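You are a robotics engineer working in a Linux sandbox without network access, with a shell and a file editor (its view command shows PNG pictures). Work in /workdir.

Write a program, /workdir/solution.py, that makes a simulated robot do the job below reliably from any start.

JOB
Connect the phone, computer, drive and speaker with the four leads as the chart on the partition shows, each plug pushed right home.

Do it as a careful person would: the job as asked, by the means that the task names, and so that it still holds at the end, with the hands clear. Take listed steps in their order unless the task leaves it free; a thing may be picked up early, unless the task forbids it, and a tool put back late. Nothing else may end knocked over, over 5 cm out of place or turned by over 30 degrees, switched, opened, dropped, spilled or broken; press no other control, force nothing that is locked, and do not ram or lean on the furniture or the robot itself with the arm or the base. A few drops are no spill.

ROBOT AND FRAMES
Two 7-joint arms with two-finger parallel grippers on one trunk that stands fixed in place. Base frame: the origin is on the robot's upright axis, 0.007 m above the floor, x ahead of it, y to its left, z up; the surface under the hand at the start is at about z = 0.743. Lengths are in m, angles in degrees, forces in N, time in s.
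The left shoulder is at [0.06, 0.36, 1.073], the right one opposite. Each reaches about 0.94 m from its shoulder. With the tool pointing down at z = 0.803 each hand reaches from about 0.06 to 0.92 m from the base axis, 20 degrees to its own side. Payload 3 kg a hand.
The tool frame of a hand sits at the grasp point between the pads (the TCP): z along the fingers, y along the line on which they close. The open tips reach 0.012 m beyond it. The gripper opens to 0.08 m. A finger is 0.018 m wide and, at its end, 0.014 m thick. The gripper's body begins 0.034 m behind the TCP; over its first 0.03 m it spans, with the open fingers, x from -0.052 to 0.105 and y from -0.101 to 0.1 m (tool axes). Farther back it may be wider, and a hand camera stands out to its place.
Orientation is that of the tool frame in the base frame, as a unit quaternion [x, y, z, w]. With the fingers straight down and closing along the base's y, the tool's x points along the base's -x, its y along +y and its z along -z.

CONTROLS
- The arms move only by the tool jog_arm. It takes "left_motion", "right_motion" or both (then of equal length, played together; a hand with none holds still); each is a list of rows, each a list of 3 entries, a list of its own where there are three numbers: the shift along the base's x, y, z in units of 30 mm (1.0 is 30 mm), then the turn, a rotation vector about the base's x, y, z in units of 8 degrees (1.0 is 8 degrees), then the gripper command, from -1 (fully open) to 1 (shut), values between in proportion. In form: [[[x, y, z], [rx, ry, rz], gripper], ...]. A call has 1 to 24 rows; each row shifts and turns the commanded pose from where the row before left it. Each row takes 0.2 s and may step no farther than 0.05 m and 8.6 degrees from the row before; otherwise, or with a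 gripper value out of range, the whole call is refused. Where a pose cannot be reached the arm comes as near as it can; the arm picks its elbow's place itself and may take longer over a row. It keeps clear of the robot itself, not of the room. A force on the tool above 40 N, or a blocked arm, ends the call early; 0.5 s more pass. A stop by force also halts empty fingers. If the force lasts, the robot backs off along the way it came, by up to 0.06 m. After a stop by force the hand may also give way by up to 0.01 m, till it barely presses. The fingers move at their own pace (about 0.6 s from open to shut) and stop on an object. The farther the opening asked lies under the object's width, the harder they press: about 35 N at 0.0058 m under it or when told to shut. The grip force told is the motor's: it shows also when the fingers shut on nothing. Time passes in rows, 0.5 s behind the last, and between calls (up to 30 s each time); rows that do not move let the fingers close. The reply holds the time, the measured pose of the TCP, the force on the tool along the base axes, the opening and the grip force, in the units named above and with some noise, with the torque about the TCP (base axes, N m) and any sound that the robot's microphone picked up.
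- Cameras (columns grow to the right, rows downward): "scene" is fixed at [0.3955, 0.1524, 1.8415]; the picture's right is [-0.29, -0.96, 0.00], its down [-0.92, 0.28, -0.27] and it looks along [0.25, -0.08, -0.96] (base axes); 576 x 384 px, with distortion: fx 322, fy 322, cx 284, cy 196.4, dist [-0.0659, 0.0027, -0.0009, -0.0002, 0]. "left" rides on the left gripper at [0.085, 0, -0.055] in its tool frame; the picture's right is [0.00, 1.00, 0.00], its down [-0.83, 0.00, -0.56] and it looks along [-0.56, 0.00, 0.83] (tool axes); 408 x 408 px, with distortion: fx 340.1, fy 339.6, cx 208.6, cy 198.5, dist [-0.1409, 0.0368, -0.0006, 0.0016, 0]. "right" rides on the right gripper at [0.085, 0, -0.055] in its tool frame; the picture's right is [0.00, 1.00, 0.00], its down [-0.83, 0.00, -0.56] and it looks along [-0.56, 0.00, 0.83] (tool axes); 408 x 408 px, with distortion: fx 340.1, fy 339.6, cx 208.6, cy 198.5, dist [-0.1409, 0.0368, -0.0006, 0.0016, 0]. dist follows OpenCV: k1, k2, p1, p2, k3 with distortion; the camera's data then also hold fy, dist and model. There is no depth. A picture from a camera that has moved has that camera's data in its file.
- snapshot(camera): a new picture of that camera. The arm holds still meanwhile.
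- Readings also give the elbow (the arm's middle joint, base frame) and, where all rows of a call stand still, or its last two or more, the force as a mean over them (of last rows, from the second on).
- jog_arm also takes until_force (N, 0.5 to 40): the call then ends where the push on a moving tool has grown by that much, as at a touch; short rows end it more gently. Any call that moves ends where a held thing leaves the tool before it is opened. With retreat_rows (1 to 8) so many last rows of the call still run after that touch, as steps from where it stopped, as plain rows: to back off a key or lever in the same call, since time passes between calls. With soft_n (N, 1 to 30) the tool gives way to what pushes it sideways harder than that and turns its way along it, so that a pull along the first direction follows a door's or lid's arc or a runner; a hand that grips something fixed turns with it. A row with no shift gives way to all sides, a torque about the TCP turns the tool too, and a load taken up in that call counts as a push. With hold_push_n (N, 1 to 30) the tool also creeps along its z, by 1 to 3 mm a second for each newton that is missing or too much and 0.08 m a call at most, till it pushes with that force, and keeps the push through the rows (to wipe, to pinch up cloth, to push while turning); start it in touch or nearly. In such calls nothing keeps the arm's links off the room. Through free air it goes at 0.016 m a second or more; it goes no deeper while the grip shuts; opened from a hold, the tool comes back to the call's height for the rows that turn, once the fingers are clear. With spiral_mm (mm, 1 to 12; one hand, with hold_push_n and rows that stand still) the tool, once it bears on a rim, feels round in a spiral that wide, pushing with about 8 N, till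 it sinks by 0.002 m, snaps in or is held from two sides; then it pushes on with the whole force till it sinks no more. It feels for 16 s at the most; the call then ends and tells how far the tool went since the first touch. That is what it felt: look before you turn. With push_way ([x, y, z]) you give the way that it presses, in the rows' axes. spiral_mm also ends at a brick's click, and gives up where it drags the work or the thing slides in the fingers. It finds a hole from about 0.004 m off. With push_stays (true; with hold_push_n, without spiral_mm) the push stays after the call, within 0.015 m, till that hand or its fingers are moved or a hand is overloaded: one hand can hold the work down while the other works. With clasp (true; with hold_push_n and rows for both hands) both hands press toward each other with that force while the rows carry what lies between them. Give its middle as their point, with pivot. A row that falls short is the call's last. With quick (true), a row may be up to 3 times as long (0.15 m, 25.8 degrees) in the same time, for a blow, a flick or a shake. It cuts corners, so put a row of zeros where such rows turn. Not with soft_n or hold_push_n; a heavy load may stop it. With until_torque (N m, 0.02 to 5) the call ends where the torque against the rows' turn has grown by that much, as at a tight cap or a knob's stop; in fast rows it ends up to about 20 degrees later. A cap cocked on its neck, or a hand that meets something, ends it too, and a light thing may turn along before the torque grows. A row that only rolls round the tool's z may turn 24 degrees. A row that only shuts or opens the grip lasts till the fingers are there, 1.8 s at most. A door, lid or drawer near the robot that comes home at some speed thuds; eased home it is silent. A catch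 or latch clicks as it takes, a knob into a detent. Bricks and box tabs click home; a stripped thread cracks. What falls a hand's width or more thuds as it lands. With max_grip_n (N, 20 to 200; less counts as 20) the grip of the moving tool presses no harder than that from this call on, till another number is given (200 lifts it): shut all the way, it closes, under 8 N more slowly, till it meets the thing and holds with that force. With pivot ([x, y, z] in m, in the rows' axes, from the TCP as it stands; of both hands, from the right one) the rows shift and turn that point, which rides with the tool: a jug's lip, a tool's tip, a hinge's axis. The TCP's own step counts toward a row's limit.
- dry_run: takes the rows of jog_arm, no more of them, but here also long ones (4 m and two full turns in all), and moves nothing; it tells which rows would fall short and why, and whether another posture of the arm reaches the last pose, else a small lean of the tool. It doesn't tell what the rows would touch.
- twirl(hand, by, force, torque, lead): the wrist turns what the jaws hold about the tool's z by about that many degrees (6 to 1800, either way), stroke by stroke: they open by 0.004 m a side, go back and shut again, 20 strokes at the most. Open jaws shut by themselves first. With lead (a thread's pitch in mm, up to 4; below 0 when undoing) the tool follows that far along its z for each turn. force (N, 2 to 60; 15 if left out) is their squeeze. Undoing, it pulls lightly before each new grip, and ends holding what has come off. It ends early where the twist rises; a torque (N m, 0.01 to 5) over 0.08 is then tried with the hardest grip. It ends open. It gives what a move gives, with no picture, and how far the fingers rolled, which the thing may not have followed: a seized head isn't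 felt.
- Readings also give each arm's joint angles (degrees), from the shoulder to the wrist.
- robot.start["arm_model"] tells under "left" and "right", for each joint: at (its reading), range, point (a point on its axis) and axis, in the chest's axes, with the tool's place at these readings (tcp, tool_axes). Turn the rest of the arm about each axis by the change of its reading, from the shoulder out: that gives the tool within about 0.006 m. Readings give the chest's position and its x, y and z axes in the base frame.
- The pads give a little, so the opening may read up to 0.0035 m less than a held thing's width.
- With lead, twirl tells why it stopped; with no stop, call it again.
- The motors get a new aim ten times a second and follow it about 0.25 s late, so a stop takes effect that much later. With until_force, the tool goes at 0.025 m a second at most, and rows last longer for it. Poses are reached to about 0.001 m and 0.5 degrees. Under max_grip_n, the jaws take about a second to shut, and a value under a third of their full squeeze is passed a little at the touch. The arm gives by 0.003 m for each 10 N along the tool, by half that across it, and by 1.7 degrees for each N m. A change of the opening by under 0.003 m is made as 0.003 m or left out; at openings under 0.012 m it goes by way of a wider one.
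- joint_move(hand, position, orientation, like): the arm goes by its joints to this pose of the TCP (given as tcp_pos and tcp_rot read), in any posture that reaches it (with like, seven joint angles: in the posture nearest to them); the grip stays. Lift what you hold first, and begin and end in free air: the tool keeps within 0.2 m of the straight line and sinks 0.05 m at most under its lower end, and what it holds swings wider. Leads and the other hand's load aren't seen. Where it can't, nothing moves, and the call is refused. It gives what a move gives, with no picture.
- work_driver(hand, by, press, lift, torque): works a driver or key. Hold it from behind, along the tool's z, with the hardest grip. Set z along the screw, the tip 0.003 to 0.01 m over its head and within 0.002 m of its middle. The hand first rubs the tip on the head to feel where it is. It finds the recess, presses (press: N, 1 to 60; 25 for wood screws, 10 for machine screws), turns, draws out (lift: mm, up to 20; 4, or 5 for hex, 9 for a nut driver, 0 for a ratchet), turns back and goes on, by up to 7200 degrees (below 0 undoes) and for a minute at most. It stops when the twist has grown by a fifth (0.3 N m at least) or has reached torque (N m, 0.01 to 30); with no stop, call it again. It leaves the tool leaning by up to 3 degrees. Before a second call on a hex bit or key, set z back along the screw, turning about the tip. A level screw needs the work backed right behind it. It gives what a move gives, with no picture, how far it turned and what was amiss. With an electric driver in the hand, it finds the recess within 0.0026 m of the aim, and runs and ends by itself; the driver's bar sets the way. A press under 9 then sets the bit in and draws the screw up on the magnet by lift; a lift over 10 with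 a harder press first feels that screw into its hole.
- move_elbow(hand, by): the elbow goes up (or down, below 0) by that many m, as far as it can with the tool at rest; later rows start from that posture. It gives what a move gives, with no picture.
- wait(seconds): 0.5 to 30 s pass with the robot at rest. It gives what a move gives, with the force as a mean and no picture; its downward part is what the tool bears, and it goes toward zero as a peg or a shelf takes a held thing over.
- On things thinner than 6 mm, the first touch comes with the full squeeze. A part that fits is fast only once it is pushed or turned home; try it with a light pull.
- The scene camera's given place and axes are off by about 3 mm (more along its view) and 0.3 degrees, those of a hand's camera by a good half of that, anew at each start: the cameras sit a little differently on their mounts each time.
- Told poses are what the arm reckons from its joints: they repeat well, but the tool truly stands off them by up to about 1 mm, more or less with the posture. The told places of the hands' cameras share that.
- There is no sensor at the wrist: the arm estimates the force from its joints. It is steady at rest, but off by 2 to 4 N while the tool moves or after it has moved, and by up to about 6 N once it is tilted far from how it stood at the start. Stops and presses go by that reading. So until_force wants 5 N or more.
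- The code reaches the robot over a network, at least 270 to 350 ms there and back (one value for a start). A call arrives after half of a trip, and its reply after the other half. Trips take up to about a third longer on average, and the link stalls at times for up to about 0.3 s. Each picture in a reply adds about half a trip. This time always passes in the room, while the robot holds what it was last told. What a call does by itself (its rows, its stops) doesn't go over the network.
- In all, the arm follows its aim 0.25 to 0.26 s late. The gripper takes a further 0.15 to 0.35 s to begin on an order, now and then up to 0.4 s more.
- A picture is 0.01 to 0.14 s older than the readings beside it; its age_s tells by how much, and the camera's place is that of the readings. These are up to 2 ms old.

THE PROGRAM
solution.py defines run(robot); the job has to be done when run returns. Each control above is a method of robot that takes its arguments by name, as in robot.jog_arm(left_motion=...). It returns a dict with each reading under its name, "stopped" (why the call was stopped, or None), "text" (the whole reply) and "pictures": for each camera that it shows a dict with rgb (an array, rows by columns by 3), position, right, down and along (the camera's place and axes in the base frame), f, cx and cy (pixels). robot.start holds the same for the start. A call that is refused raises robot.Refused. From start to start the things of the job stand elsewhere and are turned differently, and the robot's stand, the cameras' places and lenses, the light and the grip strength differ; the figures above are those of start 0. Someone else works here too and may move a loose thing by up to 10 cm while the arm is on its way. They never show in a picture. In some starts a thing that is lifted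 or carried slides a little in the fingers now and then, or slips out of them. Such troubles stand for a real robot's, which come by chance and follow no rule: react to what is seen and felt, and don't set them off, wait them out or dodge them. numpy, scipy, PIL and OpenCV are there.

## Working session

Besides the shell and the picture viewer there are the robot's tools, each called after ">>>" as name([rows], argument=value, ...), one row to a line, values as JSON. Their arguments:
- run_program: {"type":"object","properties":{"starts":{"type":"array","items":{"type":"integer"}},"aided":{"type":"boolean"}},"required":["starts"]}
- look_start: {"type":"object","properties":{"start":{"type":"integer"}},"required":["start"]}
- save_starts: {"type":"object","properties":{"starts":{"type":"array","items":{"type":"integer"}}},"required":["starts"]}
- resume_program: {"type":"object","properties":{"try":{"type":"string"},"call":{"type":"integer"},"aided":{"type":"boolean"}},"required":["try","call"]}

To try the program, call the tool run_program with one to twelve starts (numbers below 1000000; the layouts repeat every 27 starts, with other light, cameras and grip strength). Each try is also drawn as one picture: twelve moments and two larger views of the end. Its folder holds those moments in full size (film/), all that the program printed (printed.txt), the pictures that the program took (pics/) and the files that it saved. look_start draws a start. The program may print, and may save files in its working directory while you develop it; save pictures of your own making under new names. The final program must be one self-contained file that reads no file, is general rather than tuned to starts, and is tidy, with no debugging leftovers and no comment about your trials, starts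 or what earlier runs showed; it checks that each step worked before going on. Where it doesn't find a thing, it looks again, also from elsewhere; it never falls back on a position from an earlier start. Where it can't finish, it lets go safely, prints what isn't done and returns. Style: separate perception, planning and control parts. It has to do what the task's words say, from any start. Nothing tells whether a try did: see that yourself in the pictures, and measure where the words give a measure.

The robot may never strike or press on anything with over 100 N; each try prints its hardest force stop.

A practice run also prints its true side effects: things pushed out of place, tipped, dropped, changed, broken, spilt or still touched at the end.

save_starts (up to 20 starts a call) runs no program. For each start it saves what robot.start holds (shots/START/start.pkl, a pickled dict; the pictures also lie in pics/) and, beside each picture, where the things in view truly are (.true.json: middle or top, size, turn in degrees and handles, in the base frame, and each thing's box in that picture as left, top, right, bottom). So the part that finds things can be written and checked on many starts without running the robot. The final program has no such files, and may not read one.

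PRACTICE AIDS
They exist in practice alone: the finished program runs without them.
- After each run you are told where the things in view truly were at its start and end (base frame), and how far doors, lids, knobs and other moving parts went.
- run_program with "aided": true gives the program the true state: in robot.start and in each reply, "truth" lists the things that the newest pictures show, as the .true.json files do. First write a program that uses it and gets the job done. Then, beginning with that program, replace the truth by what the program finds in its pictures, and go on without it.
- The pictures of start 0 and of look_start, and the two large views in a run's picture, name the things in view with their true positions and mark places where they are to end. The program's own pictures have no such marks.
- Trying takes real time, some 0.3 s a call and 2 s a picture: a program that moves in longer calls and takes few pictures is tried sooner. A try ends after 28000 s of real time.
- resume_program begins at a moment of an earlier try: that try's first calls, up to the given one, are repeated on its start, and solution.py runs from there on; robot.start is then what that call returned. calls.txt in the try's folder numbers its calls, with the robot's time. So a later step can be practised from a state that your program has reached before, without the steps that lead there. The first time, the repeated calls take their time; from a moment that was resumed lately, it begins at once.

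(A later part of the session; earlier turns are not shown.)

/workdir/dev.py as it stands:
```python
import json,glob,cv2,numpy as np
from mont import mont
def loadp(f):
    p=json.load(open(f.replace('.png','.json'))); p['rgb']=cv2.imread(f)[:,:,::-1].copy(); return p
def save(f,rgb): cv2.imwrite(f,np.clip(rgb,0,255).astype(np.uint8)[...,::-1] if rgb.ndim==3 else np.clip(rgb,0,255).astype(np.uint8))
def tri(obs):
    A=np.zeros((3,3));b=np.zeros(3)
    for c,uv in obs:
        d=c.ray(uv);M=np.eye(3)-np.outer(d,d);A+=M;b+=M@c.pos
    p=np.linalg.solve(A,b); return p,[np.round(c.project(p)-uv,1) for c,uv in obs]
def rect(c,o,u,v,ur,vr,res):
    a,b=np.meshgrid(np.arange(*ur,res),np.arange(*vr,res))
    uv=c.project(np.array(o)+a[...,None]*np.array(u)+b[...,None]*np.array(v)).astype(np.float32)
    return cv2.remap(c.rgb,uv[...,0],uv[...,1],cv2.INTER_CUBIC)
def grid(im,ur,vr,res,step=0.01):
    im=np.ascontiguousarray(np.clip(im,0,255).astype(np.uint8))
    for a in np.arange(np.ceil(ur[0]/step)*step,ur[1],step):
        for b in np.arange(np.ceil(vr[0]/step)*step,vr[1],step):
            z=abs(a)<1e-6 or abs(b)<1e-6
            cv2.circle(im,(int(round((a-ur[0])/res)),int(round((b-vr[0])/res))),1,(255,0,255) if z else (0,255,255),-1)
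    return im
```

```bash
cd /workdir && cut -c1-230 runs/030_start297/log.txt | grep -v "push\|eased" | head -150
```

```text
#0 t=16 [4, 5] left blue9 -> [-244.  336.   14.   54.    0.   12.] grasp [-99.  85.  14.  54.   0.  12.] risk 0.15 cost 15.99
  tuck  {'was': '[ 13.3  24.2  12.4 117.4   4.8  40.5  77.3]', 'ask': '[ 42.8  25.  -18.  116.6  23.3  43.2  65.1]', 'now': '[43.0, 24.8, -18.2, 116.8, 23.8, 43.1, 64.7]', 'gain': 'left'}
  STOP 6 stopped in row 8 (left hand): the force on the tool changed by as much as was asked; the commanded pose now lies on the row's line, as far along as the tool got
  down [-0.1 -0.  -0.1] True J [ 55.  42. -25. 116.  10.  26.  83.] elbow 0.17
  risen [7] {'free': 'True', 'snag': 'None'} [ 0.5  0.7 -0.2]  False
#1 t=77 [8, 9] left yellow7 -> [-235.  119.   12. -103.    0.    0.] grasp [-114.  189.   12.  -68.    0.    0.] risk 0.00 cost 14.89
  tuck  {'was': '[ 135.7   21.7 -132.6  125.    16.4   85.6   -1.7]', 'ask': '[ 144.    19.  -139.5  125.2   13.4   84.7    1.2]', 'now': '[135.7, 21.7, -132.6, 125.0, 16.4, 85.6, -1.7]', 'gain': 'left'}
  tuck  {'was': '[ 135.7   21.7 -132.6  125.    16.4   85.6   -1.7]', 'ask': '[ 144.    19.  -139.5  125.2   13.4   84.7    1.2]', 'now': '[135.7, 21.7, -132.6, 125.0, 16.4, 85.6, -1.7]', 'gain': 'left'}
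  tuck  {'was': '[ 135.7   21.7 -132.6  125.    16.4   85.6   -1.7]', 'ask': '[ 144.    19.  -139.5  125.2   13.4   84.7    1.2]', 'now': '[135.7, 21.7, -132.6, 125.0, 16.4, 85.6, -1.7]', 'gain': 'left'}
  tuck  {'was': '[ 135.7   21.7 -132.6  125.    16.4   85.6   -1.7]', 'ask': '[ 144.    19.  -139.5  125.2   13.4   84.7    1.2]', 'now': '[135.7, 21.7, -132.6, 125.0, 16.4, 85.6, -1.7]', 'gain': 'left'}
  tuck  {'was': '[ 145.6  -29.3 -125.5  124.8  -39.4   50.5  -18.7]', 'ask': '[ 158.5  -22.7 -139.1  125.8  -29.    46.1  -25.4]', 'now': '[153.0, -24.9, -133.5, 125.5, -32.9, 47.5, -22.9]', 'gain': 'left'}
  tuck  {'was': '[ 153.   -24.9 -133.5  125.5  -32.9   47.5  -22.9]', 'ask': '[ 159.9  -22.2 -140.6  125.9  -28.1   45.7  -26.1]', 'now': '[148.6, -27.3, -128.8, 125.2, -36.6, 49.0, -20.5]', 'gain': 'left'}
  tuck  {'was': '[ 148.6  -27.3 -128.8  125.2  -36.6   49.   -20.5]', 'ask': '[ 155.1  -24.  -135.6  125.7  -31.4   46.8  -23.9]', 'now': '[150.1, -26.4, -130.4, 125.3, -35.3, 48.4, -21.3]', 'gain': 'left'}
  tuck  {'was': '[ 150.1  -26.4 -130.4  125.3  -35.3   48.4  -21.3]', 'ask': '[ 156.7  -23.4 -137.3  125.8  -30.2   46.4  -24.6]', 'now': '[146.7, -28.4, -126.8, 125.0, -38.3, 49.8, -19.4]', 'gain': 'left'}
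  STOP 8 stopped in row 6 (left hand): the arm was blocked; the commanded pose is now the measured one
  down [ 0.3 -0.8 17.3] True J [ 148.  -43. -134.  124.  -56.   36.  -10.] elbow 0.45
PRINT yellow lead: the fingers didn't get down; looking again
  at [-110.5  189.9   29.3  -67.8    0.1    0.2] [0.1 0.3 1.5] 0.0163 stopped in row 6 (left hand): the arm was blocked; the commanded pose is now the measured one [148.1, -43.4, -134.4, 124.4, -56.5, 36.0, -9.5]
  STOP None stopped in row 4 (left hand): the arm was blocked (forearm on something outside); the commanded pose is now the measured one
  risen [11] {'free': 'False', 'snag': 'None'} [-0.3  0.2  1.3]  True
  STOP None stopped (left hand): the arm was blocked; the commanded pose is now the measured one
  tuck  {'was': '[ 144.2  -43.1 -129.5  125.1  -56.8   39.    -9.2]', 'ask': '[ 161.2  -33.  -146.6  127.3  -37.6   29.4  -20.7]', 'now': '[146.4, -41.3, -131.6, 125.4, -54.4, 37.3, -10.5]', 'gain': 'left'}
  tuck  {'was': '[ 146.4  -41.3 -131.6  125.4  -54.4   37.3  -10.5]', 'ask': '[ 163.8  -32.  -148.8  127.6  -35.1   28.4  -22.3]', 'now': '[144.4, -43.1, -129.4, 125.1, -57.0, 39.0, -9.0]', 'gain': 'left'}
  STOP None stopped (left hand): the arm was blocked (forearm on something outside); the commanded pose is now the measured one
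  tuck  {'was': '[ 144.4  -43.1 -129.4  125.1  -57.    39.    -9. ]', 'ask': '[ 161.4  -33.  -146.5  127.3  -37.9   29.3  -20.4]', 'now': '[144.0, -43.4, -128.9, 125.0, -57.4, 39.4, -8.9]', 'gain': 'left'}
  STOP None stopped (left hand): the arm was blocked; the commanded pose is now the measured one
  tuck  {'was': '[ 144.   -43.4 -128.9  125.   -57.4   39.4   -8.9]', 'ask': '[ 160.9  -33.1 -146.   127.2  -38.3   29.6  -20.3]', 'now': '[146.4, -41.3, -131.1, 125.4, -54.7, 37.6, -10.1]', 'gain': 'left'}
  STOP None stopped in row 9 (left hand): the arm was blocked (forearm on something outside); the commanded pose is now the measured one
  tuck  {'was': '[ 82.2 -20.1 -65.2 130.9 -18.5  70.2  14.5]', 'ask': '[ 33.5  -8.5 -19.7 131.5  -3.4  67.4   2. ]', 'now': '[33.9, -8.6, -20.1, 131.7, -3.7, 67.1, 2.1]', 'gain': 'left'}
  tuck  {'was': '[ 33.9  -8.6 -20.1 131.7  -3.7  67.1   2.1]', 'ask': '[  8.3  -8.1   4.8 131.7  -0.   67.   -0.9]', 'now': '[9.7, -8.1, 3.6, 131.6, -0.2, 67.1, -0.7]', 'gain': 'left'}
#2 t=132 [12, 13] left red15 -> drive USB grasp [ -91. -164.   17.  -91.    7.   10.] risk 0.24 cost 14.75
  located [14, 15] [ -88.4 -167.3    5.   -92.2    0.    -0. ] ERR [0.  1.2 0.7] -0.2 tilt 90
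  down [ 0.7 -0.3 -0.3] True J [ 28.  59.  19.  82. -24.  32. -34.] elbow 0.20
  socket  {'off': [0.0, 0.8, -0.1], 'match': 704.6}
  hold [16] [  0.7 -11.9  -9.9] seen [  4.    0.5 -14.7  -6.8 -10.5] 0.85 w 0.0162 ERR [ 0.1 -0.3  0.8] 0.0 tilt 90
  probe  {'depth': 3.4, 'off': [0.0, 0.0], 'lean': 10.0, 'at': [-0.2, 0.4]} [1.6 1.1 0.4]  True
  risen [17] {'free': 'True', 'snag': 'None'} [-1.5  1.7  2.1] {'snap'} False
#3 t=197 [18, 19] left green15 -> speaker IN grasp [-228. -156.   15. -114.    4.   10.] risk 0.38 cost 13.56
  located [20, 21] [-229.3 -163.4    5.  -114.1    0.    -0. ] ERR [-0.4  0.4  0.7] -0.1 tilt 90
  down [-0.2  0.5 -0.4] True J [ 38.  45.  13. 106.  -5.  22. -60.] elbow 0.18
  socket  {'off': [0.0, -0.3, -0.2], 'match': 915.6}
  hold [22] [  5.3 -11.1 -10. ] seen [  9.1   0.5 -13.5  11.2  -5.9] 0.81 w 0.009 ERR [ 0.5 -0.2  0.7] 0.2 tilt 90
  probe  {'depth': 8.6, 'off': [0.0, 0.0], 'lean': 10.0, 'at': [0.1, -0.2]} [-1.   1.2  0.8]  True
  risen [23] {'free': 'True', 'snag': 'None'} [-0.8  0.3  1.8] {'snap'} False
  tuck  {'was': '[ 53.1  55.3 -20.6  62.9  12.1  56.9  38.5]', 'ask': '[39.2 53.4  2.2 63.  -9.9 56.7 47.8]', 'now': '[39.3, 53.4, 2.1, 63.0, -9.7, 56.6, 48.0]', 'gain': 'left'}
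#4 t=268 [24, 25] left yellow0 -> [-232.  -72.   12.    8.    0.    0.] grasp [-58.  21.  15. -67.   7.   0.] risk 0.12 cost 11.15
  located [26, 27] [-54.1  19.4   6.  -67.8   0.   -0. ] ERR [-0.2  0.5  0.7] 1.2 tilt 89
  down [ 0.7 -0.1 -0.1] True J [ 28.  45.   3. 102. -15.  30. -23.] elbow 0.23
  risen [28] {'free': 'True', 'snag': 'None'} [-0.2  0.4  1. ] {'snap'} False
  tuck  {'was': '[ 51.4  19.5  -4.4 119.1   2.1  41.3  57. ]', 'ask': '[ 36.   19.8  11.3 119.1  -5.9  41.5  62.4]', 'now': '[36.5, 19.8, 10.8, 119.1, -5.7, 41.3, 62.3]', 'gain': 'left'}
#5 t=325 [29, 30] left blue13 -> [-121.  379.   12.  -47.    0.    0.] grasp [-81. 310.  12.  28.   0.   0.] risk 0.00 cost 9.82
  tuck  {'was': '[  9.9  18.   -6.5 125.3   9.7  44.   27. ]', 'ask': '[ 17.8  18.5 -14.4 125.2  13.3  44.5  24.5]', 'now': '[17.0, 18.4, -13.6, 125.3, 13.0, 44.3, 24.7]', 'gain': 'left'}
  down [-0.5 -0.3 -0. ] True J [ 17.  33. -10. 128.  15.  21.  25.] elbow 0.31
  risen [32] {'free': 'True', 'snag': '-87.2107146360894'} [-0.4  0.5  0.5] {'snap'} False
  risen [33] {'free': 'True', 'snag': 'None'} [ 0.6 -0.2  0.7] {'snap'} False
#6 t=386 [34, 35] left blue8 -> [-258.  368.   12.   -6.    0.    0.] grasp [-178.  368.   12.   29.    0.    0.] risk 0.00 cost 10.57
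  down [-0.   0.4 -0.1] True J [ -4.  24.   2. 147.  -4.   9.  34.] elbow 0.38
  risen [37] {'free': 'True', 'snag': 'None'} [ 1.2 -1.4 -0.1] {'snap'} False
#7 t=431 [38, 39] right yellow8 -> [-263.   75.   12.   13.    0.    0.] grasp [-283.  110.   12.   88.    0.    0.] risk 0.00 cost 10.25
  down [-0.2 -0.5 -0.3] True J [ 30.  40.  22. 117. -30.  28. -17.] elbow -0.19
  risen [41] {'free': 'True', 'snag': 'None'} [-1.   0.5  0.2] {'snap'} False
#8 t=474 [42, 43] left yellow5 -> [-175.  232.   12. -128.    0.    0.] grasp [-245.  111.   12.  -93.    0.    0.] risk 0.00 cost 10.67
  tuck  {'was': '[ 23.6  -8.2   6.5 118.7   7.7  82.5  25.4]', 'ask': '[ -2.4  -9.6  30.9 118.6  11.2  83.1  22.3]', 'now': '[-1.4, -9.3, 30.0, 118.3, 10.8, 83.2, 22.4]', 'gain': 'right'}
  tuck  {'was': '[  4.1   7.8  29.8 142.8 -17.8  36.3 -41.5]', 'ask': '[ 46.2   6.8 -11.4 143.2  -8.9  35.1 -47.9]', 'now': '[43.5, 6.7, -8.8, 143.3, -9.2, 35.1, -47.7]', 'gain': 'left'}
  down [-0.7 -0.1 -0. ] True J [ 38.  25.  -4. 143.   6.  12. -61.] elbow 0.24
  risen [45] {'free': 'True', 'snag': 'None'} [0.6 0.3 0.1] {'snap'} False
#9 t=537 [46, 47] left red5 -> [-101.  -54.   12.   -2.    0.    0.] grasp [-121.  -20.   12.  -77.    0.    0.] risk 0.00 cost 8.28
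  down [-0.4 -0.2 -0. ] True J [ 23.  44.  13. 106. -17.  32. -27.] elbow 0.24
  risen [49] {'free': 'True', 'snag': 'None'} [0.3 1.1 0.2] {'snap'} False
#10 t=587 [50, 51] right red15 -> computer USB grasp [-128.  191.   13.   78.    0.   10.] risk 0.04 cost 6.29
  tuck  {'was': '[ 18.4 -13.8  -8.5 125.3   1.4  83.2  13.2]', 'ask': '[  1.1 -13.8   7.5 125.3   4.6  83.4  10.1]', 'now': '[1.6, -13.7, 6.9, 125.3, 4.5, 83.4, 10.1]', 'gain': 'left'}
  located [52, 53] [-125.7  196.8    5.    77.9    0.    -0. ] ERR [ 1.8 -0.7 -3.3] -154.1 tilt 90
  down [ 0.1  0.2 -0.2] False J [ 22.  64.  33.  79. -37.  40. -16.] elbow -0.19
PRINT red lead: the plug lay on its side; looking again
  at [-151.4  199.3   28.5   77.9    0.2    0.5] [2.1 0.6 2.1] 0.0245 None [27.3, 61.9, 31.9, 75.8, -35.7, 52.1, -13.6]
  risen [54] {'free': 'True', 'snag': 'None'} [-0.5 -0.4  0.2] {'snap'} False
#11 t=637 [55, 56] right red15 -> computer USB grasp [-147.  200.   13.   95.    0.   10.] risk 0.07 cost 6.37
  located [57, 58] [-147.   212.6    5.    93.6    0.    -0. ] ERR [ 7.3 -0.8 -3.3] -158.4 tilt 90
  down [ 0.7  0.3 -0.1] True J [ 21.  66.  38.  78. -39.  42. -30.] elbow -0.19
PRINT red lead: the plug lay on its side; looking again
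  at [-172.2  207.8   31.    93.8   -0.1    0.2] [-0.1  0.4  0.5] 0.0245 None [26.3, 61.4, 34.8, 78.3, -39.3, 52.3, -25.6]
  risen [59] {'free': 'True', 'snag': 'None'} [-0.7  0.7  0.8] {'snap'} False
#12 t=684 [60, 61] right red15 -> computer USB grasp [-153.  196.   13.  102.    0.   10.] risk 0.95 cost 7.25
  located [62, 63] [-155.6  212.4    5.    99.8    0.    -0. ] ERR [ 7.6 -1.2 -3.3] -158.2 tilt 90
  down [ 0.6 -0.6 -0.1] True J [ 19.  66.  39.  80. -40.  43. -36.] elbow -0.20
PRINT red lead: the plug lay on its side; looking again
  at [-128.1  208.9   31.2   99.9    0.1    0.1] [-0.7  1.   1.3] 0.0245 None [27.1, 67.4, 35.6, 66.2, -39.2, 57.8, -36.9]
  risen [64] {'free': 'True', 'snag': 'None'} [-0.5 -0.7 -0.1] {'snap'} False
#13 t=733 [65, 66] right red11 -> [-115.   70.   12.   70.    0.    0.] grasp [-135.  105.   12.  105.    0.    0.] risk 0.00 cost 7.61
  tuck  {'was': '[ 13.8  45.6  39.6  91.4 -39.7  61.1 -40.2]', 'ask': '[ 43.7  37.5   2.1  93.4 -10.2  53.1 -56.1]', 'now': '[42.5, 37.4, 3.4, 93.4, -11.3, 53.1, -55.5]', 'gain': 'right'}
  down [ 0.9  0.  -0.1] True J [ 38.  49.   6.  93.  -8.  38. -59.] elbow -0.16
  risen [68] {'free': 'True', 'snag': 'None'} [0.  0.3 0.1] {'snap'} False
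#14 t=783 [69, 70] right red15 -> computer USB grasp [-95. 200.  18.  79. -10.  10.] risk 0.52 cost 6.77
  located [71, 72] [-87.9 215.5   5.   76.3   0.   -0. ] ERR [ 7.7 -1.3 -3.3] -154.8 tilt 90
  down [-0.4  0.2 -0.4] True J [ 46.  61.   2.  74.  -9.  32. -26.] elbow -0.12
PRINT red lead: the hand met something or lost its hold; looking again
  at [-92.  209.1  22.4  76.3  -2.3   2. ] [0.4 0.7 1.4] 0.0245 stopped in row 4 (right hand): the force on the tool changed by as much as was asked; the commanded pose now lies on the row's line, as far along as the tool got [45.
  risen [73] {'free': 'True', 'snag': 'None'} [ 0.7 -0.5 -1.3] {'snap'} False
#15 t=828 [74, 75] left red15 -> computer USB grasp [-93. 204.  18.  78. -10.  10.] risk 1.37 cost 7.63
  tuck  {'was': '[ 36.8  -8.   -5.9 118.4   5.9  82.6  26.3]', 'ask': '[  2.2  -8.9  26.8 118.3  10.1  83.2  22.5]', 'now': '[1.6, -8.8, 27.3, 118.0, 10.1, 83.5, 22.6]', 'gain': 'right'}
  tuck  {'was': '[  5.   17.4   9.4 128.6   9.9  33.7  86.7]', 'ask': '[ 20.6  17.3  -6.  128.2  17.8  34.7  81.2]', 'now': '[19.3, 17.3, -4.6, 128.1, 16.9, 35.1, 81.8]', 'gain': 'left'}
  located [76, 77] [-88.4 214.4   5.   76.    0.   -0. ] ERR [ 6.3  0.  -3.3] -153.0 tilt 90
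  down [-0.9 -0.5 -0.1] True J [ 41.  35. -22. 131.   3.   8. 100.] elbow 0.23
PRINT red lead: the hand met something or lost its hold; looking again
  at [-92.4 211.3  22.6  75.9  -1.3   1.9] [ 0.9 -0.3  2.6] 0.0245 stopped in row 4 (left hand): the force on the tool changed by as much as was asked; the commanded pose now lies on the row's line, as far along as the tool got [2
  risen [78] {'free': 'True', 'snag': 'None'} [-0.4 -0.1  2.6] {'snap'} False
#16 t=882 [79, 80] right red9 -> [-110.   26.   12.   72.    0.    0.] grasp [-110.   66.   12.  107.    0.    0.] risk 0.01 cost 7.56
  tuck  {'was': '[ 25.3 -14.2 -15.1 125.3   0.2  83.   14.1]', 'ask': '[ -0.7 -13.8   8.8 125.2   5.1  83.3   9.4]', 'now': '[-0.1, -13.8, 8.4, 125.2, 4.8, 83.3, 9.7]', 'gain': 'left'}
  down [ 1.3  0.1 -0.1] True J [ 13.  55.  30.  92. -37.  44. -49.] elbow -0.24
  risen [82] {'free': 'True', 'snag': 'None'} [ 1.9  1.6 -0.1] {'snap'} False
#17 t=927 [83, 84] left red13 -> [-96. 109.  12.  26.   0.   0.] grasp [-116.  143.   12.   61.    0.    0.] risk 0.00 cost 7.77
  down [-0.2 -0.8 -0.1] True J [ 17.  34.   5. 125.  -7.  21.  92.] elbow 0.29
  risen [86] {'free': 'True', 'snag': 'None'} [-0.3 -1.5  0.1] {'snap'} False
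#18 t=976 [87, 88] left red15 -> computer USB grasp [-53. 175.  17.  45.  -7.  10.] risk 0.13 cost 6.32
  located [89, 90] [-44.3 181.7   5.   43.8   0.   -0. ] ERR [ 6.9 -0.  -3.3] -66.2 tilt 90
  down [ 0.5 -0.2 -0.2] True J [ 20.  37.  -4. 121. -17.  12.  80.] elbow 0.29
PRINT red lead: the plug lay on its side; looking again
  at [-65.5 199.1  31.5  43.9   0.    0.3] [ 0.5 -0.4  1.8] 0.0245 None [8.0, 33.7, 6.7, 120.5, -8.9, 26.1, 68.5]
  risen [91] {'free': 'True', 'snag': 'None'} [1.7 1.7 0.7] {'snap'} False
#19 t=1026 [92, 93] left red15 -> computer USB grasp [-56. 186.  17.  54.  -7.  10.] risk 0.94 cost 7.16
  located [94, 95] [-48.9 194.1   5.   53.1   0.   -0. ] ERR [ 6.1 -0.1 -3.3] -112.9 tilt 90
  down [-0.1  0.4 -0.1] True J [ 21.  36.  -6. 122. -18.  12.  90.] elbow 0.28
PRINT red lead: the hand met something or lost its hold; looking again
  at [-53.2 191.1  23.9  52.6  -0.4   0.3] [-3.5 -0.5  1.2] 0.0245 stopped in row 6 (left hand): the force on the tool changed by as much as was asked; the commanded pose now lies on the row's line, as far along as the tool got [8
  risen [96] {'free': 'True', 'snag': 'None'} [ 0.7  1.  -0.8] {'snap'} False
#20 t=1071 [97, 98] left red8 -> [-44.  -4.  12.  -8.   0.   0.] grasp [-113.   36.   12.  -83.    0.    0.] risk 0.00 cost 7.89
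  down [-0.2 -0.3 -0.2] True J [ 14.  41.  17. 112. -22.  29. -34.] elbow 0.28
  risen [100] {'free': 'True', 'snag': 'None'} [ 0.8 -0.3  1.1] {'snap'} False
#21 t=1119 [101, 102] right red15 -> computer USB grasp [-125.  184.   13.  121.    0.   10.] risk 0.82 cost 7.12
  located [103, 104] [-125.4  187.4    5.   121.6    0.    -0. ] ERR [-0.2 -1.1  0.7] 179.5 tilt 90
  down [-1.   0.5 -0.2] True J [ 18.  68.  40.  74. -36.  50. -64.] elbow -0.20
  socket  {'off': [0.0, -0.4, 0.2], 'match': 902.0}
  hold [105] [  0.9  -8.4 -10. ] seen [  2.7  -1.1  -9.3  -1.  -10.9] 0.91 w 0.0163 ERR [-0.6  0.2  0.7] 178.9 tilt 90
  probe  {'depth': 0.8, 'off': [0.0, 0.0], 'lean': 10.0, 'at': [-0.1, 0.0]} [-2.8  0.2  2. ]  True
  probe  {'depth': 2.8, 'off': [0.0, 1.8], 'lean': 10.0, 'at': [-0.6, -0.6]} [1.5 0.8 0.8]  True
  risen [106] {'free': 'True', 'snag': 'None'} [0.2 1.4 0. ] {'snap'} False
#22 t=1190 [107, 108] right green15 -> computer OUT grasp [-165.  135.   13.   80.    0.   10.] risk 0.00 cost 5.28
  located [109, 110] [-162.5  139.9    5.    79.4    0.    -0. ] ERR [ 0.6 -1.4  0.7] 0.3 tilt 90
  down [ 0.5  0.4 -0.2] True J [ 24.  51.  23.  99. -25.  27. -23.] elbow -0.20
  socket  {'off': [0.0, -0.5, 0.1], 'match': 837.0}
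  hold [111] [  1.2  -8.5 -10.1] seen [  1.6  -1.1  -8.1   0.7 -11.6] 0.82 w 0.0092 ERR [ 0.1  0.4 -0. ] -0.0 tilt 90
  probe  {'depth': 8.9, 'off': [0.0, 0.0], 'lean': 10.1, 'at': [-0.3, -0.2]} [ 0.2 -0.5  3. ]  True
  risen [112] {'free': 'True', 'snag': 'None'} [0.5 1.3 1.9] {'snap'} False
#23 t=1255 [113, 114] left yellow15 -> network B grasp [-110.  342.   13.   54.    0.   10.] risk 0.00 cost 4.08
  tuck  {'was': '[ 23.5  -7.7   6.6 118.    7.7  83.6  25.2]', 'ask': '[ -2.5  -9.   31.1 117.9  10.9  84.2  22.3]', 'now': '[-1.6, -8.9, 30.2, 117.9, 10.8, 84.1, 22.4]', 'gain': 'right'}
  located [115, 116] [-107.1  345.7    6.    54.7    0.    -0. ] ERR [ 0.7  0.9 -0.3] 157.7 tilt 90
  down [ 0.9 -0.1  0.1] True J [ 18.  30. -15. 137.  -8.   9.  70.] elbow 0.32
PRINT yellow lead: the plug lay on its side; looking again
  at [-129.6  357.7   28.3   54.4    0.    -0. ] [0.5 1.3 1.5] 0.0258 None [0.3, 24.8, -0.6, 139.2, 0.8, 16.1, 56.5]
  risen [117] {'free': 'True', 'snag': 'None'} [ 0.3 -0.7  1.5] {'snap'} False
```

View /workdir/runs/030_start297/film.png

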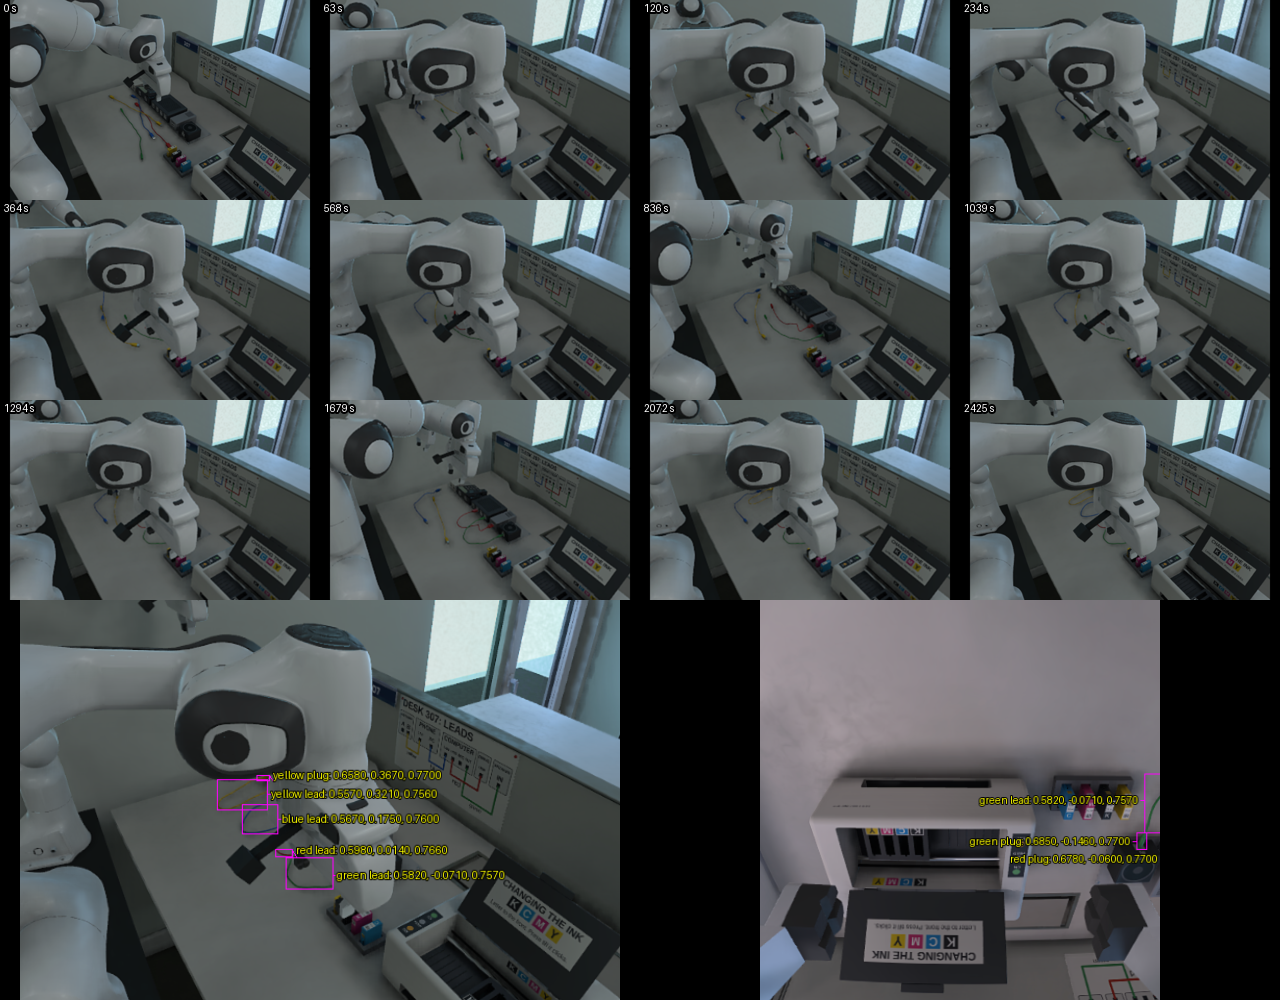

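```bash
cd /workdir && cut -c1-200 runs/030_start297/log.txt | grep -v "push\|eased\|tuck\|risen\|^  at" | sed -n '/^#23/,$p'
```

```text
#23 t=1255 [113, 114] left yellow15 -> network B grasp [-110.  342.   13.   54.    0.   10.] risk 0.00 cost 4.08
  located [115, 116] [-107.1  345.7    6.    54.7    0.    -0. ] ERR [ 0.7  0.9 -0.3] 157.7 tilt 90
  down [ 0.9 -0.1  0.1] True J [ 18.  30. -15. 137.  -8.   9.  70.] elbow 0.32
PRINT yellow lead: the plug lay on its side; looking again
#24 t=1307 [118, 119] left yellow15 -> network B grasp [-118.  346.   13.   54.    0.   10.] risk 0.80 cost 4.88
  located [120, 121] [-115.4  350.2    6.    54.5    0.    -0. ] ERR [ 1.1  0.5 -0.3] 158.5 tilt 90
  down [ 0.1 -0.3 -0.3] True J [ 20.  30. -17. 139.  -4.   8.  68.] elbow 0.31
PRINT yellow lead: the plug lay on its side; looking again
#25 t=1354 [123, 124] left yellow0 -> [-263.  -34.   12.  -85.    0.    0.] grasp [-243.    1.   12.  -85.    0.    0.] risk 0.00 cost 5.02
  located [125, 126] [-241.5   -3.6    6.   -85.1    0.    -0. ] ERR [ 1.5  0.7 -2.3] -90.1 tilt 96
  down [ 0.3 -0.1  0.1] True J [ 30.  33.  11. 128. -18.  20. -26.] elbow 0.24
PRINT yellow lead: the plug lay on its side; looking again
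#26 t=1400 [128, 129] right yellow2 -> [-258.   22.   12.   76.    0.    0.] grasp [-238.   57.   12.   76.    0.    0.] risk 0.00 cost 5.32
  down [-0.3 -0.3  0.3] True J [ 18.  41.  27. 118. -36.  30.  -8.] elbow -0.24
#27 t=1443 [132, 133] left yellow15 -> network B grasp [-132.  310.   13.   58.    0.   10.] risk 0.00 cost 4.10
  located [134, 135] [-129.4  313.9    6.    59.1    0.    -0. ] ERR [ 1.1  0.7 -0.3] -153.9 tilt 90
  down [-0.1  0.3 -0.1] True J [ 27.  29. -19. 140.  -3.   9.  76.] elbow 0.29
PRINT yellow lead: the plug lay on its side; looking again
#28 t=1489 [137, 138] left yellow15 -> network B grasp [-139.  314.   13.   58.    0.   10.] risk 0.80 cost 4.90
  located [139, 140] [-136.4  318.     6.    58.8    0.    -0. ] ERR [ 0.7  0.7 -0.3] 161.8 tilt 90
  down [ 0.8 -0.1 -0.1] True J [ 24.  28. -17. 141. -10.   8.  80.] elbow 0.30
PRINT yellow lead: the plug lay on its side; looking again
#29 t=1534 [142, 143] left yellow0 -> [-262. -115.   12.  -88.    0.    0.] grasp [-262.  -35.   12.  -88.    0.    0.] risk 0.00 cost 5.34
  located [144, 145] [-260.4  -38.5    6.   -88.5    0.    -0. ] ERR [ 1.3  0.7 -2.3] -89.6 tilt 98
  down [ 0.2 -0.  -0.1] True J [ 32.  34.  13. 125. -20.  22. -24.] elbow 0.22
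PRINT yellow lead: the plug lay on its side; looking again
#30 t=1581 [147, 148] right yellow5 -> [-199.   91.   12.   86.    0.    0.] grasp [-239.   91.   12.   86.    0.    0.] risk 0.00 cost 5.62
  down [ 0.6  0.1 -0.1] True J [ 49.  38.   0. 115.  -0.  27. -39.] elbow -0.15
#31 t=1626 [151, 152] left yellow15 -> network B grasp [-139.  329.   13.   69.    0.   10.] risk 0.80 cost 4.91
  located [153, 154] [-138.   333.     6.    70.1    0.    -0. ] ERR [ 1.   0.2 -0.3] -113.0 tilt 90
  down [ 0.5 -0.2 -0. ] True J [ 31.  29. -22. 141.   4.  10.  80.] elbow 0.28
PRINT yellow lead: the plug lay on its side; looking again
#32 t=1679 [156, 157] left yellow15 -> network B grasp [-148.  332.   13.   72.    0.   10.] risk 0.80 cost 4.91
  located [158, 159] [-147.1  335.6    6.    72.8    0.    -0. ] ERR [ 1.1  0.5 -0.3] 31.8 tilt 90
  down [ 0.4  0.1 -0. ] True J [ 27.  28. -20. 142.  -3.  10.  88.] elbow 0.30
PRINT yellow lead: the plug lay on its side; looking again
#33 t=1726 [161, 162] left yellow0 -> [-310.  -71.   12. -102.    0.    0.] grasp [-241.  -31.   12. -102.    0.    0.] risk 0.00 cost 5.34
  located [163, 164] [-240.2  -34.9    6.  -102.     0.    -0. ] ERR [ 1.6  0.7 -2.3] -90.0 tilt 96
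  down [ 0.3 -0.   0.1] True J [ 33.  35.  11. 123. -16.  23. -43.] elbow 0.22
PRINT yellow lead: the plug lay on its side; looking again
#34 t=1773 [166, 167] right yellow2 -> [-186.   44.   12.   62.    0.    0.] grasp [-221.   24.   12.   62.    0.    0.] risk 0.00 cost 5.62
  down [ 0.3  0.  -0.1] True J [ 17.  39.  24. 120. -34.  28.   2.] elbow -0.25
#35 t=1819 [170, 171] left yellow0 -> [-342.   -9.   12. -164.    0.    0.] grasp [-191.  -17.   12.  -89.    0.    0.] risk 0.00 cost 5.92
  located [172, 173] [-189.8  -18.4    6.   -89.6    0.    -0. ] ERR [-0.4  1.3 -0.3] 1.4 tilt 89
  down [-0.3  0.3 -0.1] True J [ 26.  38.  13. 118. -19.  26. -33.] elbow 0.24
#36 t=1877 [175, 176] left yellow15 -> network B grasp [-151.  268.   13.   85.    0.   10.] risk 0.10 cost 4.27
  located [177, 178] [-150.8  270.9    6.    86.     0.    -0. ] ERR [-0.6  0.9  0.7] -1.0 tilt 90
  down [-0.2  0.5 -0.1] True J [ 41.  30. -25. 139.  10.  17.  99.] elbow 0.25
  socket  {'off': [0.0, 1.0, -0.2], 'match': 923.3}
  hold [179] [ 2.3 -7.6 -9.9] seen [  3.4   0.7  -7.7  -0.9 -13.1] 0.93 w 0.0134 ERR [ 0.1 -0.3  0.2] 0.1 tilt 90
  probe  {'depth': 8.6, 'off': [0.0, 0.0], 'lean': 9.9, 'at': [0.2, -0.1]} [0.  0.3 0.7]  True
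#37 t=1942 [181, 182] left yellow15 -> phone LAN grasp [-272.  109.   13. -106.    0.   10.] risk 0.00 cost 3.42
  located [183, 184] [-271.7  103.7    6.  -105.6    0.    -0. ] ERR [-0.3  0.7  0.7] 1.4 tilt 90
  down [ 0.8 -0.2 -0.2] True J [  8.  26.  23. 149.   1.   4. -75.] elbow 0.31
  socket  {'off': [0.0, 0.6, -0.1], 'match': 950.8}
  hold [185] [  1.8  -7.7 -10.3] seen [  2.9   0.6  -7.8   0.4 -12.6] 0.95 w 0.0134 ERR [0.4 0.3 0.8] -0.2 tilt 90
  probe  {'depth': 8.1, 'off': [0.0, 0.0], 'lean': 10.3, 'at': [0.3, -0.2]} [-0.3 -1.2  1.3]  True
#38 t=2014 [187, 188] left blue0 -> phone PC grasp [-88. 411.  13.  13.   0.  10.] risk 0.00 cost 2.12
  located [189, 190] [-83.5 411.2   6.   12.2   0.   -0. ] ERR [ 0.6  0.7 -0.3] -89.8 tilt 90
  down [ 0.9 -0.3 -0.2] True J [ -1.  31.  -4. 136.   5.   3.   6.] elbow 0.38
PRINT blue lead: the plug lay on its side; looking again
#39 t=2058 [192, 193] left blue0 -> phone PC grasp [-83. 402.  13.  11.   0.  10.] risk 0.80 cost 2.91
  located [194, 195] [-78.6 402.5   6.    9.    0.   -0. ] ERR [ 2.1  1.  -1.3] -90.0 tilt 94
  down [-0.6 -0.3  0.1] True J [ -1.  32.  -3. 135.   4.   4.   4.] elbow 0.38
PRINT blue lead: the plug lay on its side; looking again
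#40 t=2101 [197, 198] left blue15 -> [-241.  140.   12.  -13.    0.    0.] grasp [-271.  166.   12.  -88.    0.    0.] risk 0.00 cost 3.12
  located [199, 200] [-269.7  163.4    6.   -88.     0.    -0. ] ERR [ 0.2  1.1 -0.3] 4.0 tilt 90
  down [0.1 0.5 0.1] True J [ 22.  22.   5. 152. -14.   6. -46.] elbow 0.29
PRINT blue lead: the plug lay on its side; looking again
#41 t=2148 [202, 203] left blue8 -> [-282.  306.   12.   66.    0.    0.] grasp [-262.  340.   12.   66.    0.    0.] risk 0.02 cost 3.34
  down [ 0.6  0.3 -0.1] True J [ -1.  19.   1. 161. -12.   0.  81.] elbow 0.37
#42 t=2192 [206, 207] left blue15 -> phone PC grasp [-116.  409.   13.   31.    0.   10.] risk 0.00 cost 2.13
  located [208, 209] [-112.1  410.9    6.    29.7    0.    -0. ] ERR [ 1.5  0.9 -1.3] -90.3 tilt 92
  down [-0.9  0.5 -0.1] True J [  6.  29. -10. 141.   0.   1.  29.] elbow 0.36
PRINT blue lead: the plug lay on its side; looking again
#43 t=2235 [211, 212] left blue15 -> phone PC grasp [-112.  402.   13.   26.    0.   10.] risk 0.80 cost 2.92
  located [213, 214] [-107.4  403.5    6.    24.1    0.    -0. ] ERR [ 2.3  0.3 -2.3] -90.0 tilt 96
  down [ 0.7 -0.2 -0.1] True J [  4.  30.  -9. 140.  -2.   2.  26.] elbow 0.36
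PRINT blue lead: the plug lay on its side; looking again
#44 t=2279 [216, 217] left blue0 -> computer LAN grasp [-284.  133.   13.  -83.    0.   10.] risk 0.00 cost 2.23
  located [218, 219] [-282.2  129.9    6.   -82.9    0.    -0. ] ERR [-0.7  0.5  0.7] -0.9 tilt 90
  down [ 0.5  0.4 -0. ] True J [ 12.  24.  20. 154.  10.  -4. -60.] elbow 0.30
  socket  {'off': [0.0, 1.0, -0.2], 'match': 934.4}
  hold [220] [ 2.1 -7.8 -9.9] seen [ 3.8  0.8 -8.3  0.8 -8.5] 0.96 w 0.0134 ERR [ 0.6 -0.3 -0.1] 0.1 tilt 90
  probe  {'depth': 8.6, 'off': [0.0, 0.0], 'lean': 9.9, 'at': [0.5, -0.1]} [ 0.1 -1.5  0.6]  True
#45 t=2346 [222, 223] left blue15 -> phone PC grasp [-150.  395.   13.   82.    0.   10.] risk 0.00 cost 1.16
  located [224, 225] [-150.2  398.1    6.    83.1    0.    -0. ] ERR [ 0.4  0.9 -0.3] 1.0 tilt 89
  down [ 0.7  0.6 -0.2] True J [ 14.  27. -17. 143. -14.  11.  99.] elbow 0.34
  socket  {'off': [0.0, 0.9, -0.1], 'match': 956.9}
  hold [226] [  1.3  -7.5 -10.3] seen [ 3.4  0.6 -7.6 -0.2 -8.2] 0.95 w 0.0134 ERR [-0.1 -0.3 -0.1] -0.2 tilt 89
  probe  {'depth': 8.7, 'off': [0.0, 0.0], 'lean': 10.3, 'at': [0.2, 0.2]} [ 0.4 -1.2  0.3]  True
  inspect [228] {'name': 'network B', 'out': 0.0}
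  inspect [228] {'name': 'phone LAN', 'out': 0.0}
  inspect [228] {'name': 'phone PC', 'out': 0.0}
  inspect [229] {'name': 'computer LAN', 'out': 0.0}
  inspect [229] {'name': 'computer USB', 'out': -0.3}
  inspect [229] {'name': 'computer OUT', 'out': -0.6}
  inspect [230] {'name': 'drive USB', 'out': -0.9}
  inspect [230] {'name': 'speaker IN', 'out': -0.5}
```

```bash
cd /workdir && cut -c1-150 runs/030_start297/calls.txt | sed -n 1,50p; cat pick.py; cat t_roll.py
```

```text
1 3.3 s jog_arm
2 5.5 s jog_arm
3 5.8 s snapshot
4 6.4 s snapshot
5 9.3 s jog_arm
6 11.5 s jog_arm
7 11.9 s snapshot
8 14.8 s jog_arm
9 16.4 s jog_arm
10 16.8 s snapshot
11 17.3 s snapshot
12 27.2 s jog_arm
13 30.1 s jog_arm
14 32.1 s joint_move
15 35.7 s jog_arm
16 36.0 s snapshot
17 37.5 s jog_arm
18 39.7 s jog_arm
19 42.4 s jog_arm
20 43.5 s jog_arm
21 44.7 s jog_arm
22 56.4 s jog_arm
23 59.2 s jog_arm
24 61.4 s jog_arm
25 62.7 s jog_arm
26 64.3 s jog_arm
27 69.8 s jog_arm
28 70.1 s snapshot
29 73.2 s jog_arm
30 77.1 s jog_arm
31 77.4 s snapshot
32 78.0 s snapshot
33 88.3 s jog_arm
34 89.5 s joint_move
35 90.7 s joint_move
36 91.8 s joint_move
37 93.0 s joint_move
38 96.2 s jog_arm
39 97.6 s joint_move
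40 99.0 s joint_move
41 100.2 s joint_move
42 101.5 s joint_move
43 105.0 s jog_arm
44 105.4 s snapshot
45 106.9 s jog_arm
46 109.8 s jog_arm
47 111.2 s jog_arm
48 112.7 s jog_arm
49 113.0 s snapshot
50 115.5 s joint_move
import sys,glob
from dev import *
ims=[]
for a in sys.argv[1:]:
    r,ns=a.split(':'); d=sorted(glob.glob(f'runs/*{r}'))[0 if '_' in r else -1]
    P=[p for p in sorted(glob.glob(d+'/pics/*.png'),key=lambda f:int(f.split('/')[-1].split('_')[0])) if not p.split('/')[-1].startswith('000')]
    for n in ns.split(','): im=cv2.resize(loadp(P[int(n)-1])['rgb'],(280,280),interpolation=cv2.INTER_AREA); cv2.putText(im,f'{r[-3:]}:{n}',(3,15),0,.5,(255,255,255),1); ims.append(im)
save('tmp/m.png',mont(ims,4))
import pickle,glob,sys
from sol import *
n=0
for d in sorted(sum((glob.glob(f'runs/{r}_start*') for r in sys.argv[1:]),[])):
    L=pickle.load(open(d+'/log.pkl','rb')); prev=None; T=[]
    for r in L:
        if r['tag']=='survey': T=sum((v[4] or [] for v in r['views']),[])
        if r['tag']=='plan' and 'plan' in r:
            F=Frame(*r['frame']); st={}
            for c,(P,line,_) in r['leads'].items():
                if c=='green': continue
                o=[]
                for p in P:
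                    C=[t for t in T if t['name']==c+' plug' and norm(F.from_base(t['centre'])[:2]-p[1][:2])<.02]
                    if C: o.append(int(round(wrap(p[1][3]-C[0]['yaw']-90+F.yaw)/90))%4)
                st[c]=sorted(o)
            if prev:
                c,link,g,tg,so,*_=prev[0]['plan']; n+=c!='green'
                for k in st:
                    if k in prev[1] and len(st[k])==len(prev[1][k]) and st[k]!=prev[1][k]: print(d[5:],prev[0]['step'],c,link,so,k,prev[1][k],st[k],'move',((tg-g[1])[[0,1,3]]*[1e3,1e3,1]).round(),'grasp',g[1][3:].round())
            prev=(r,st)
print(n)
```

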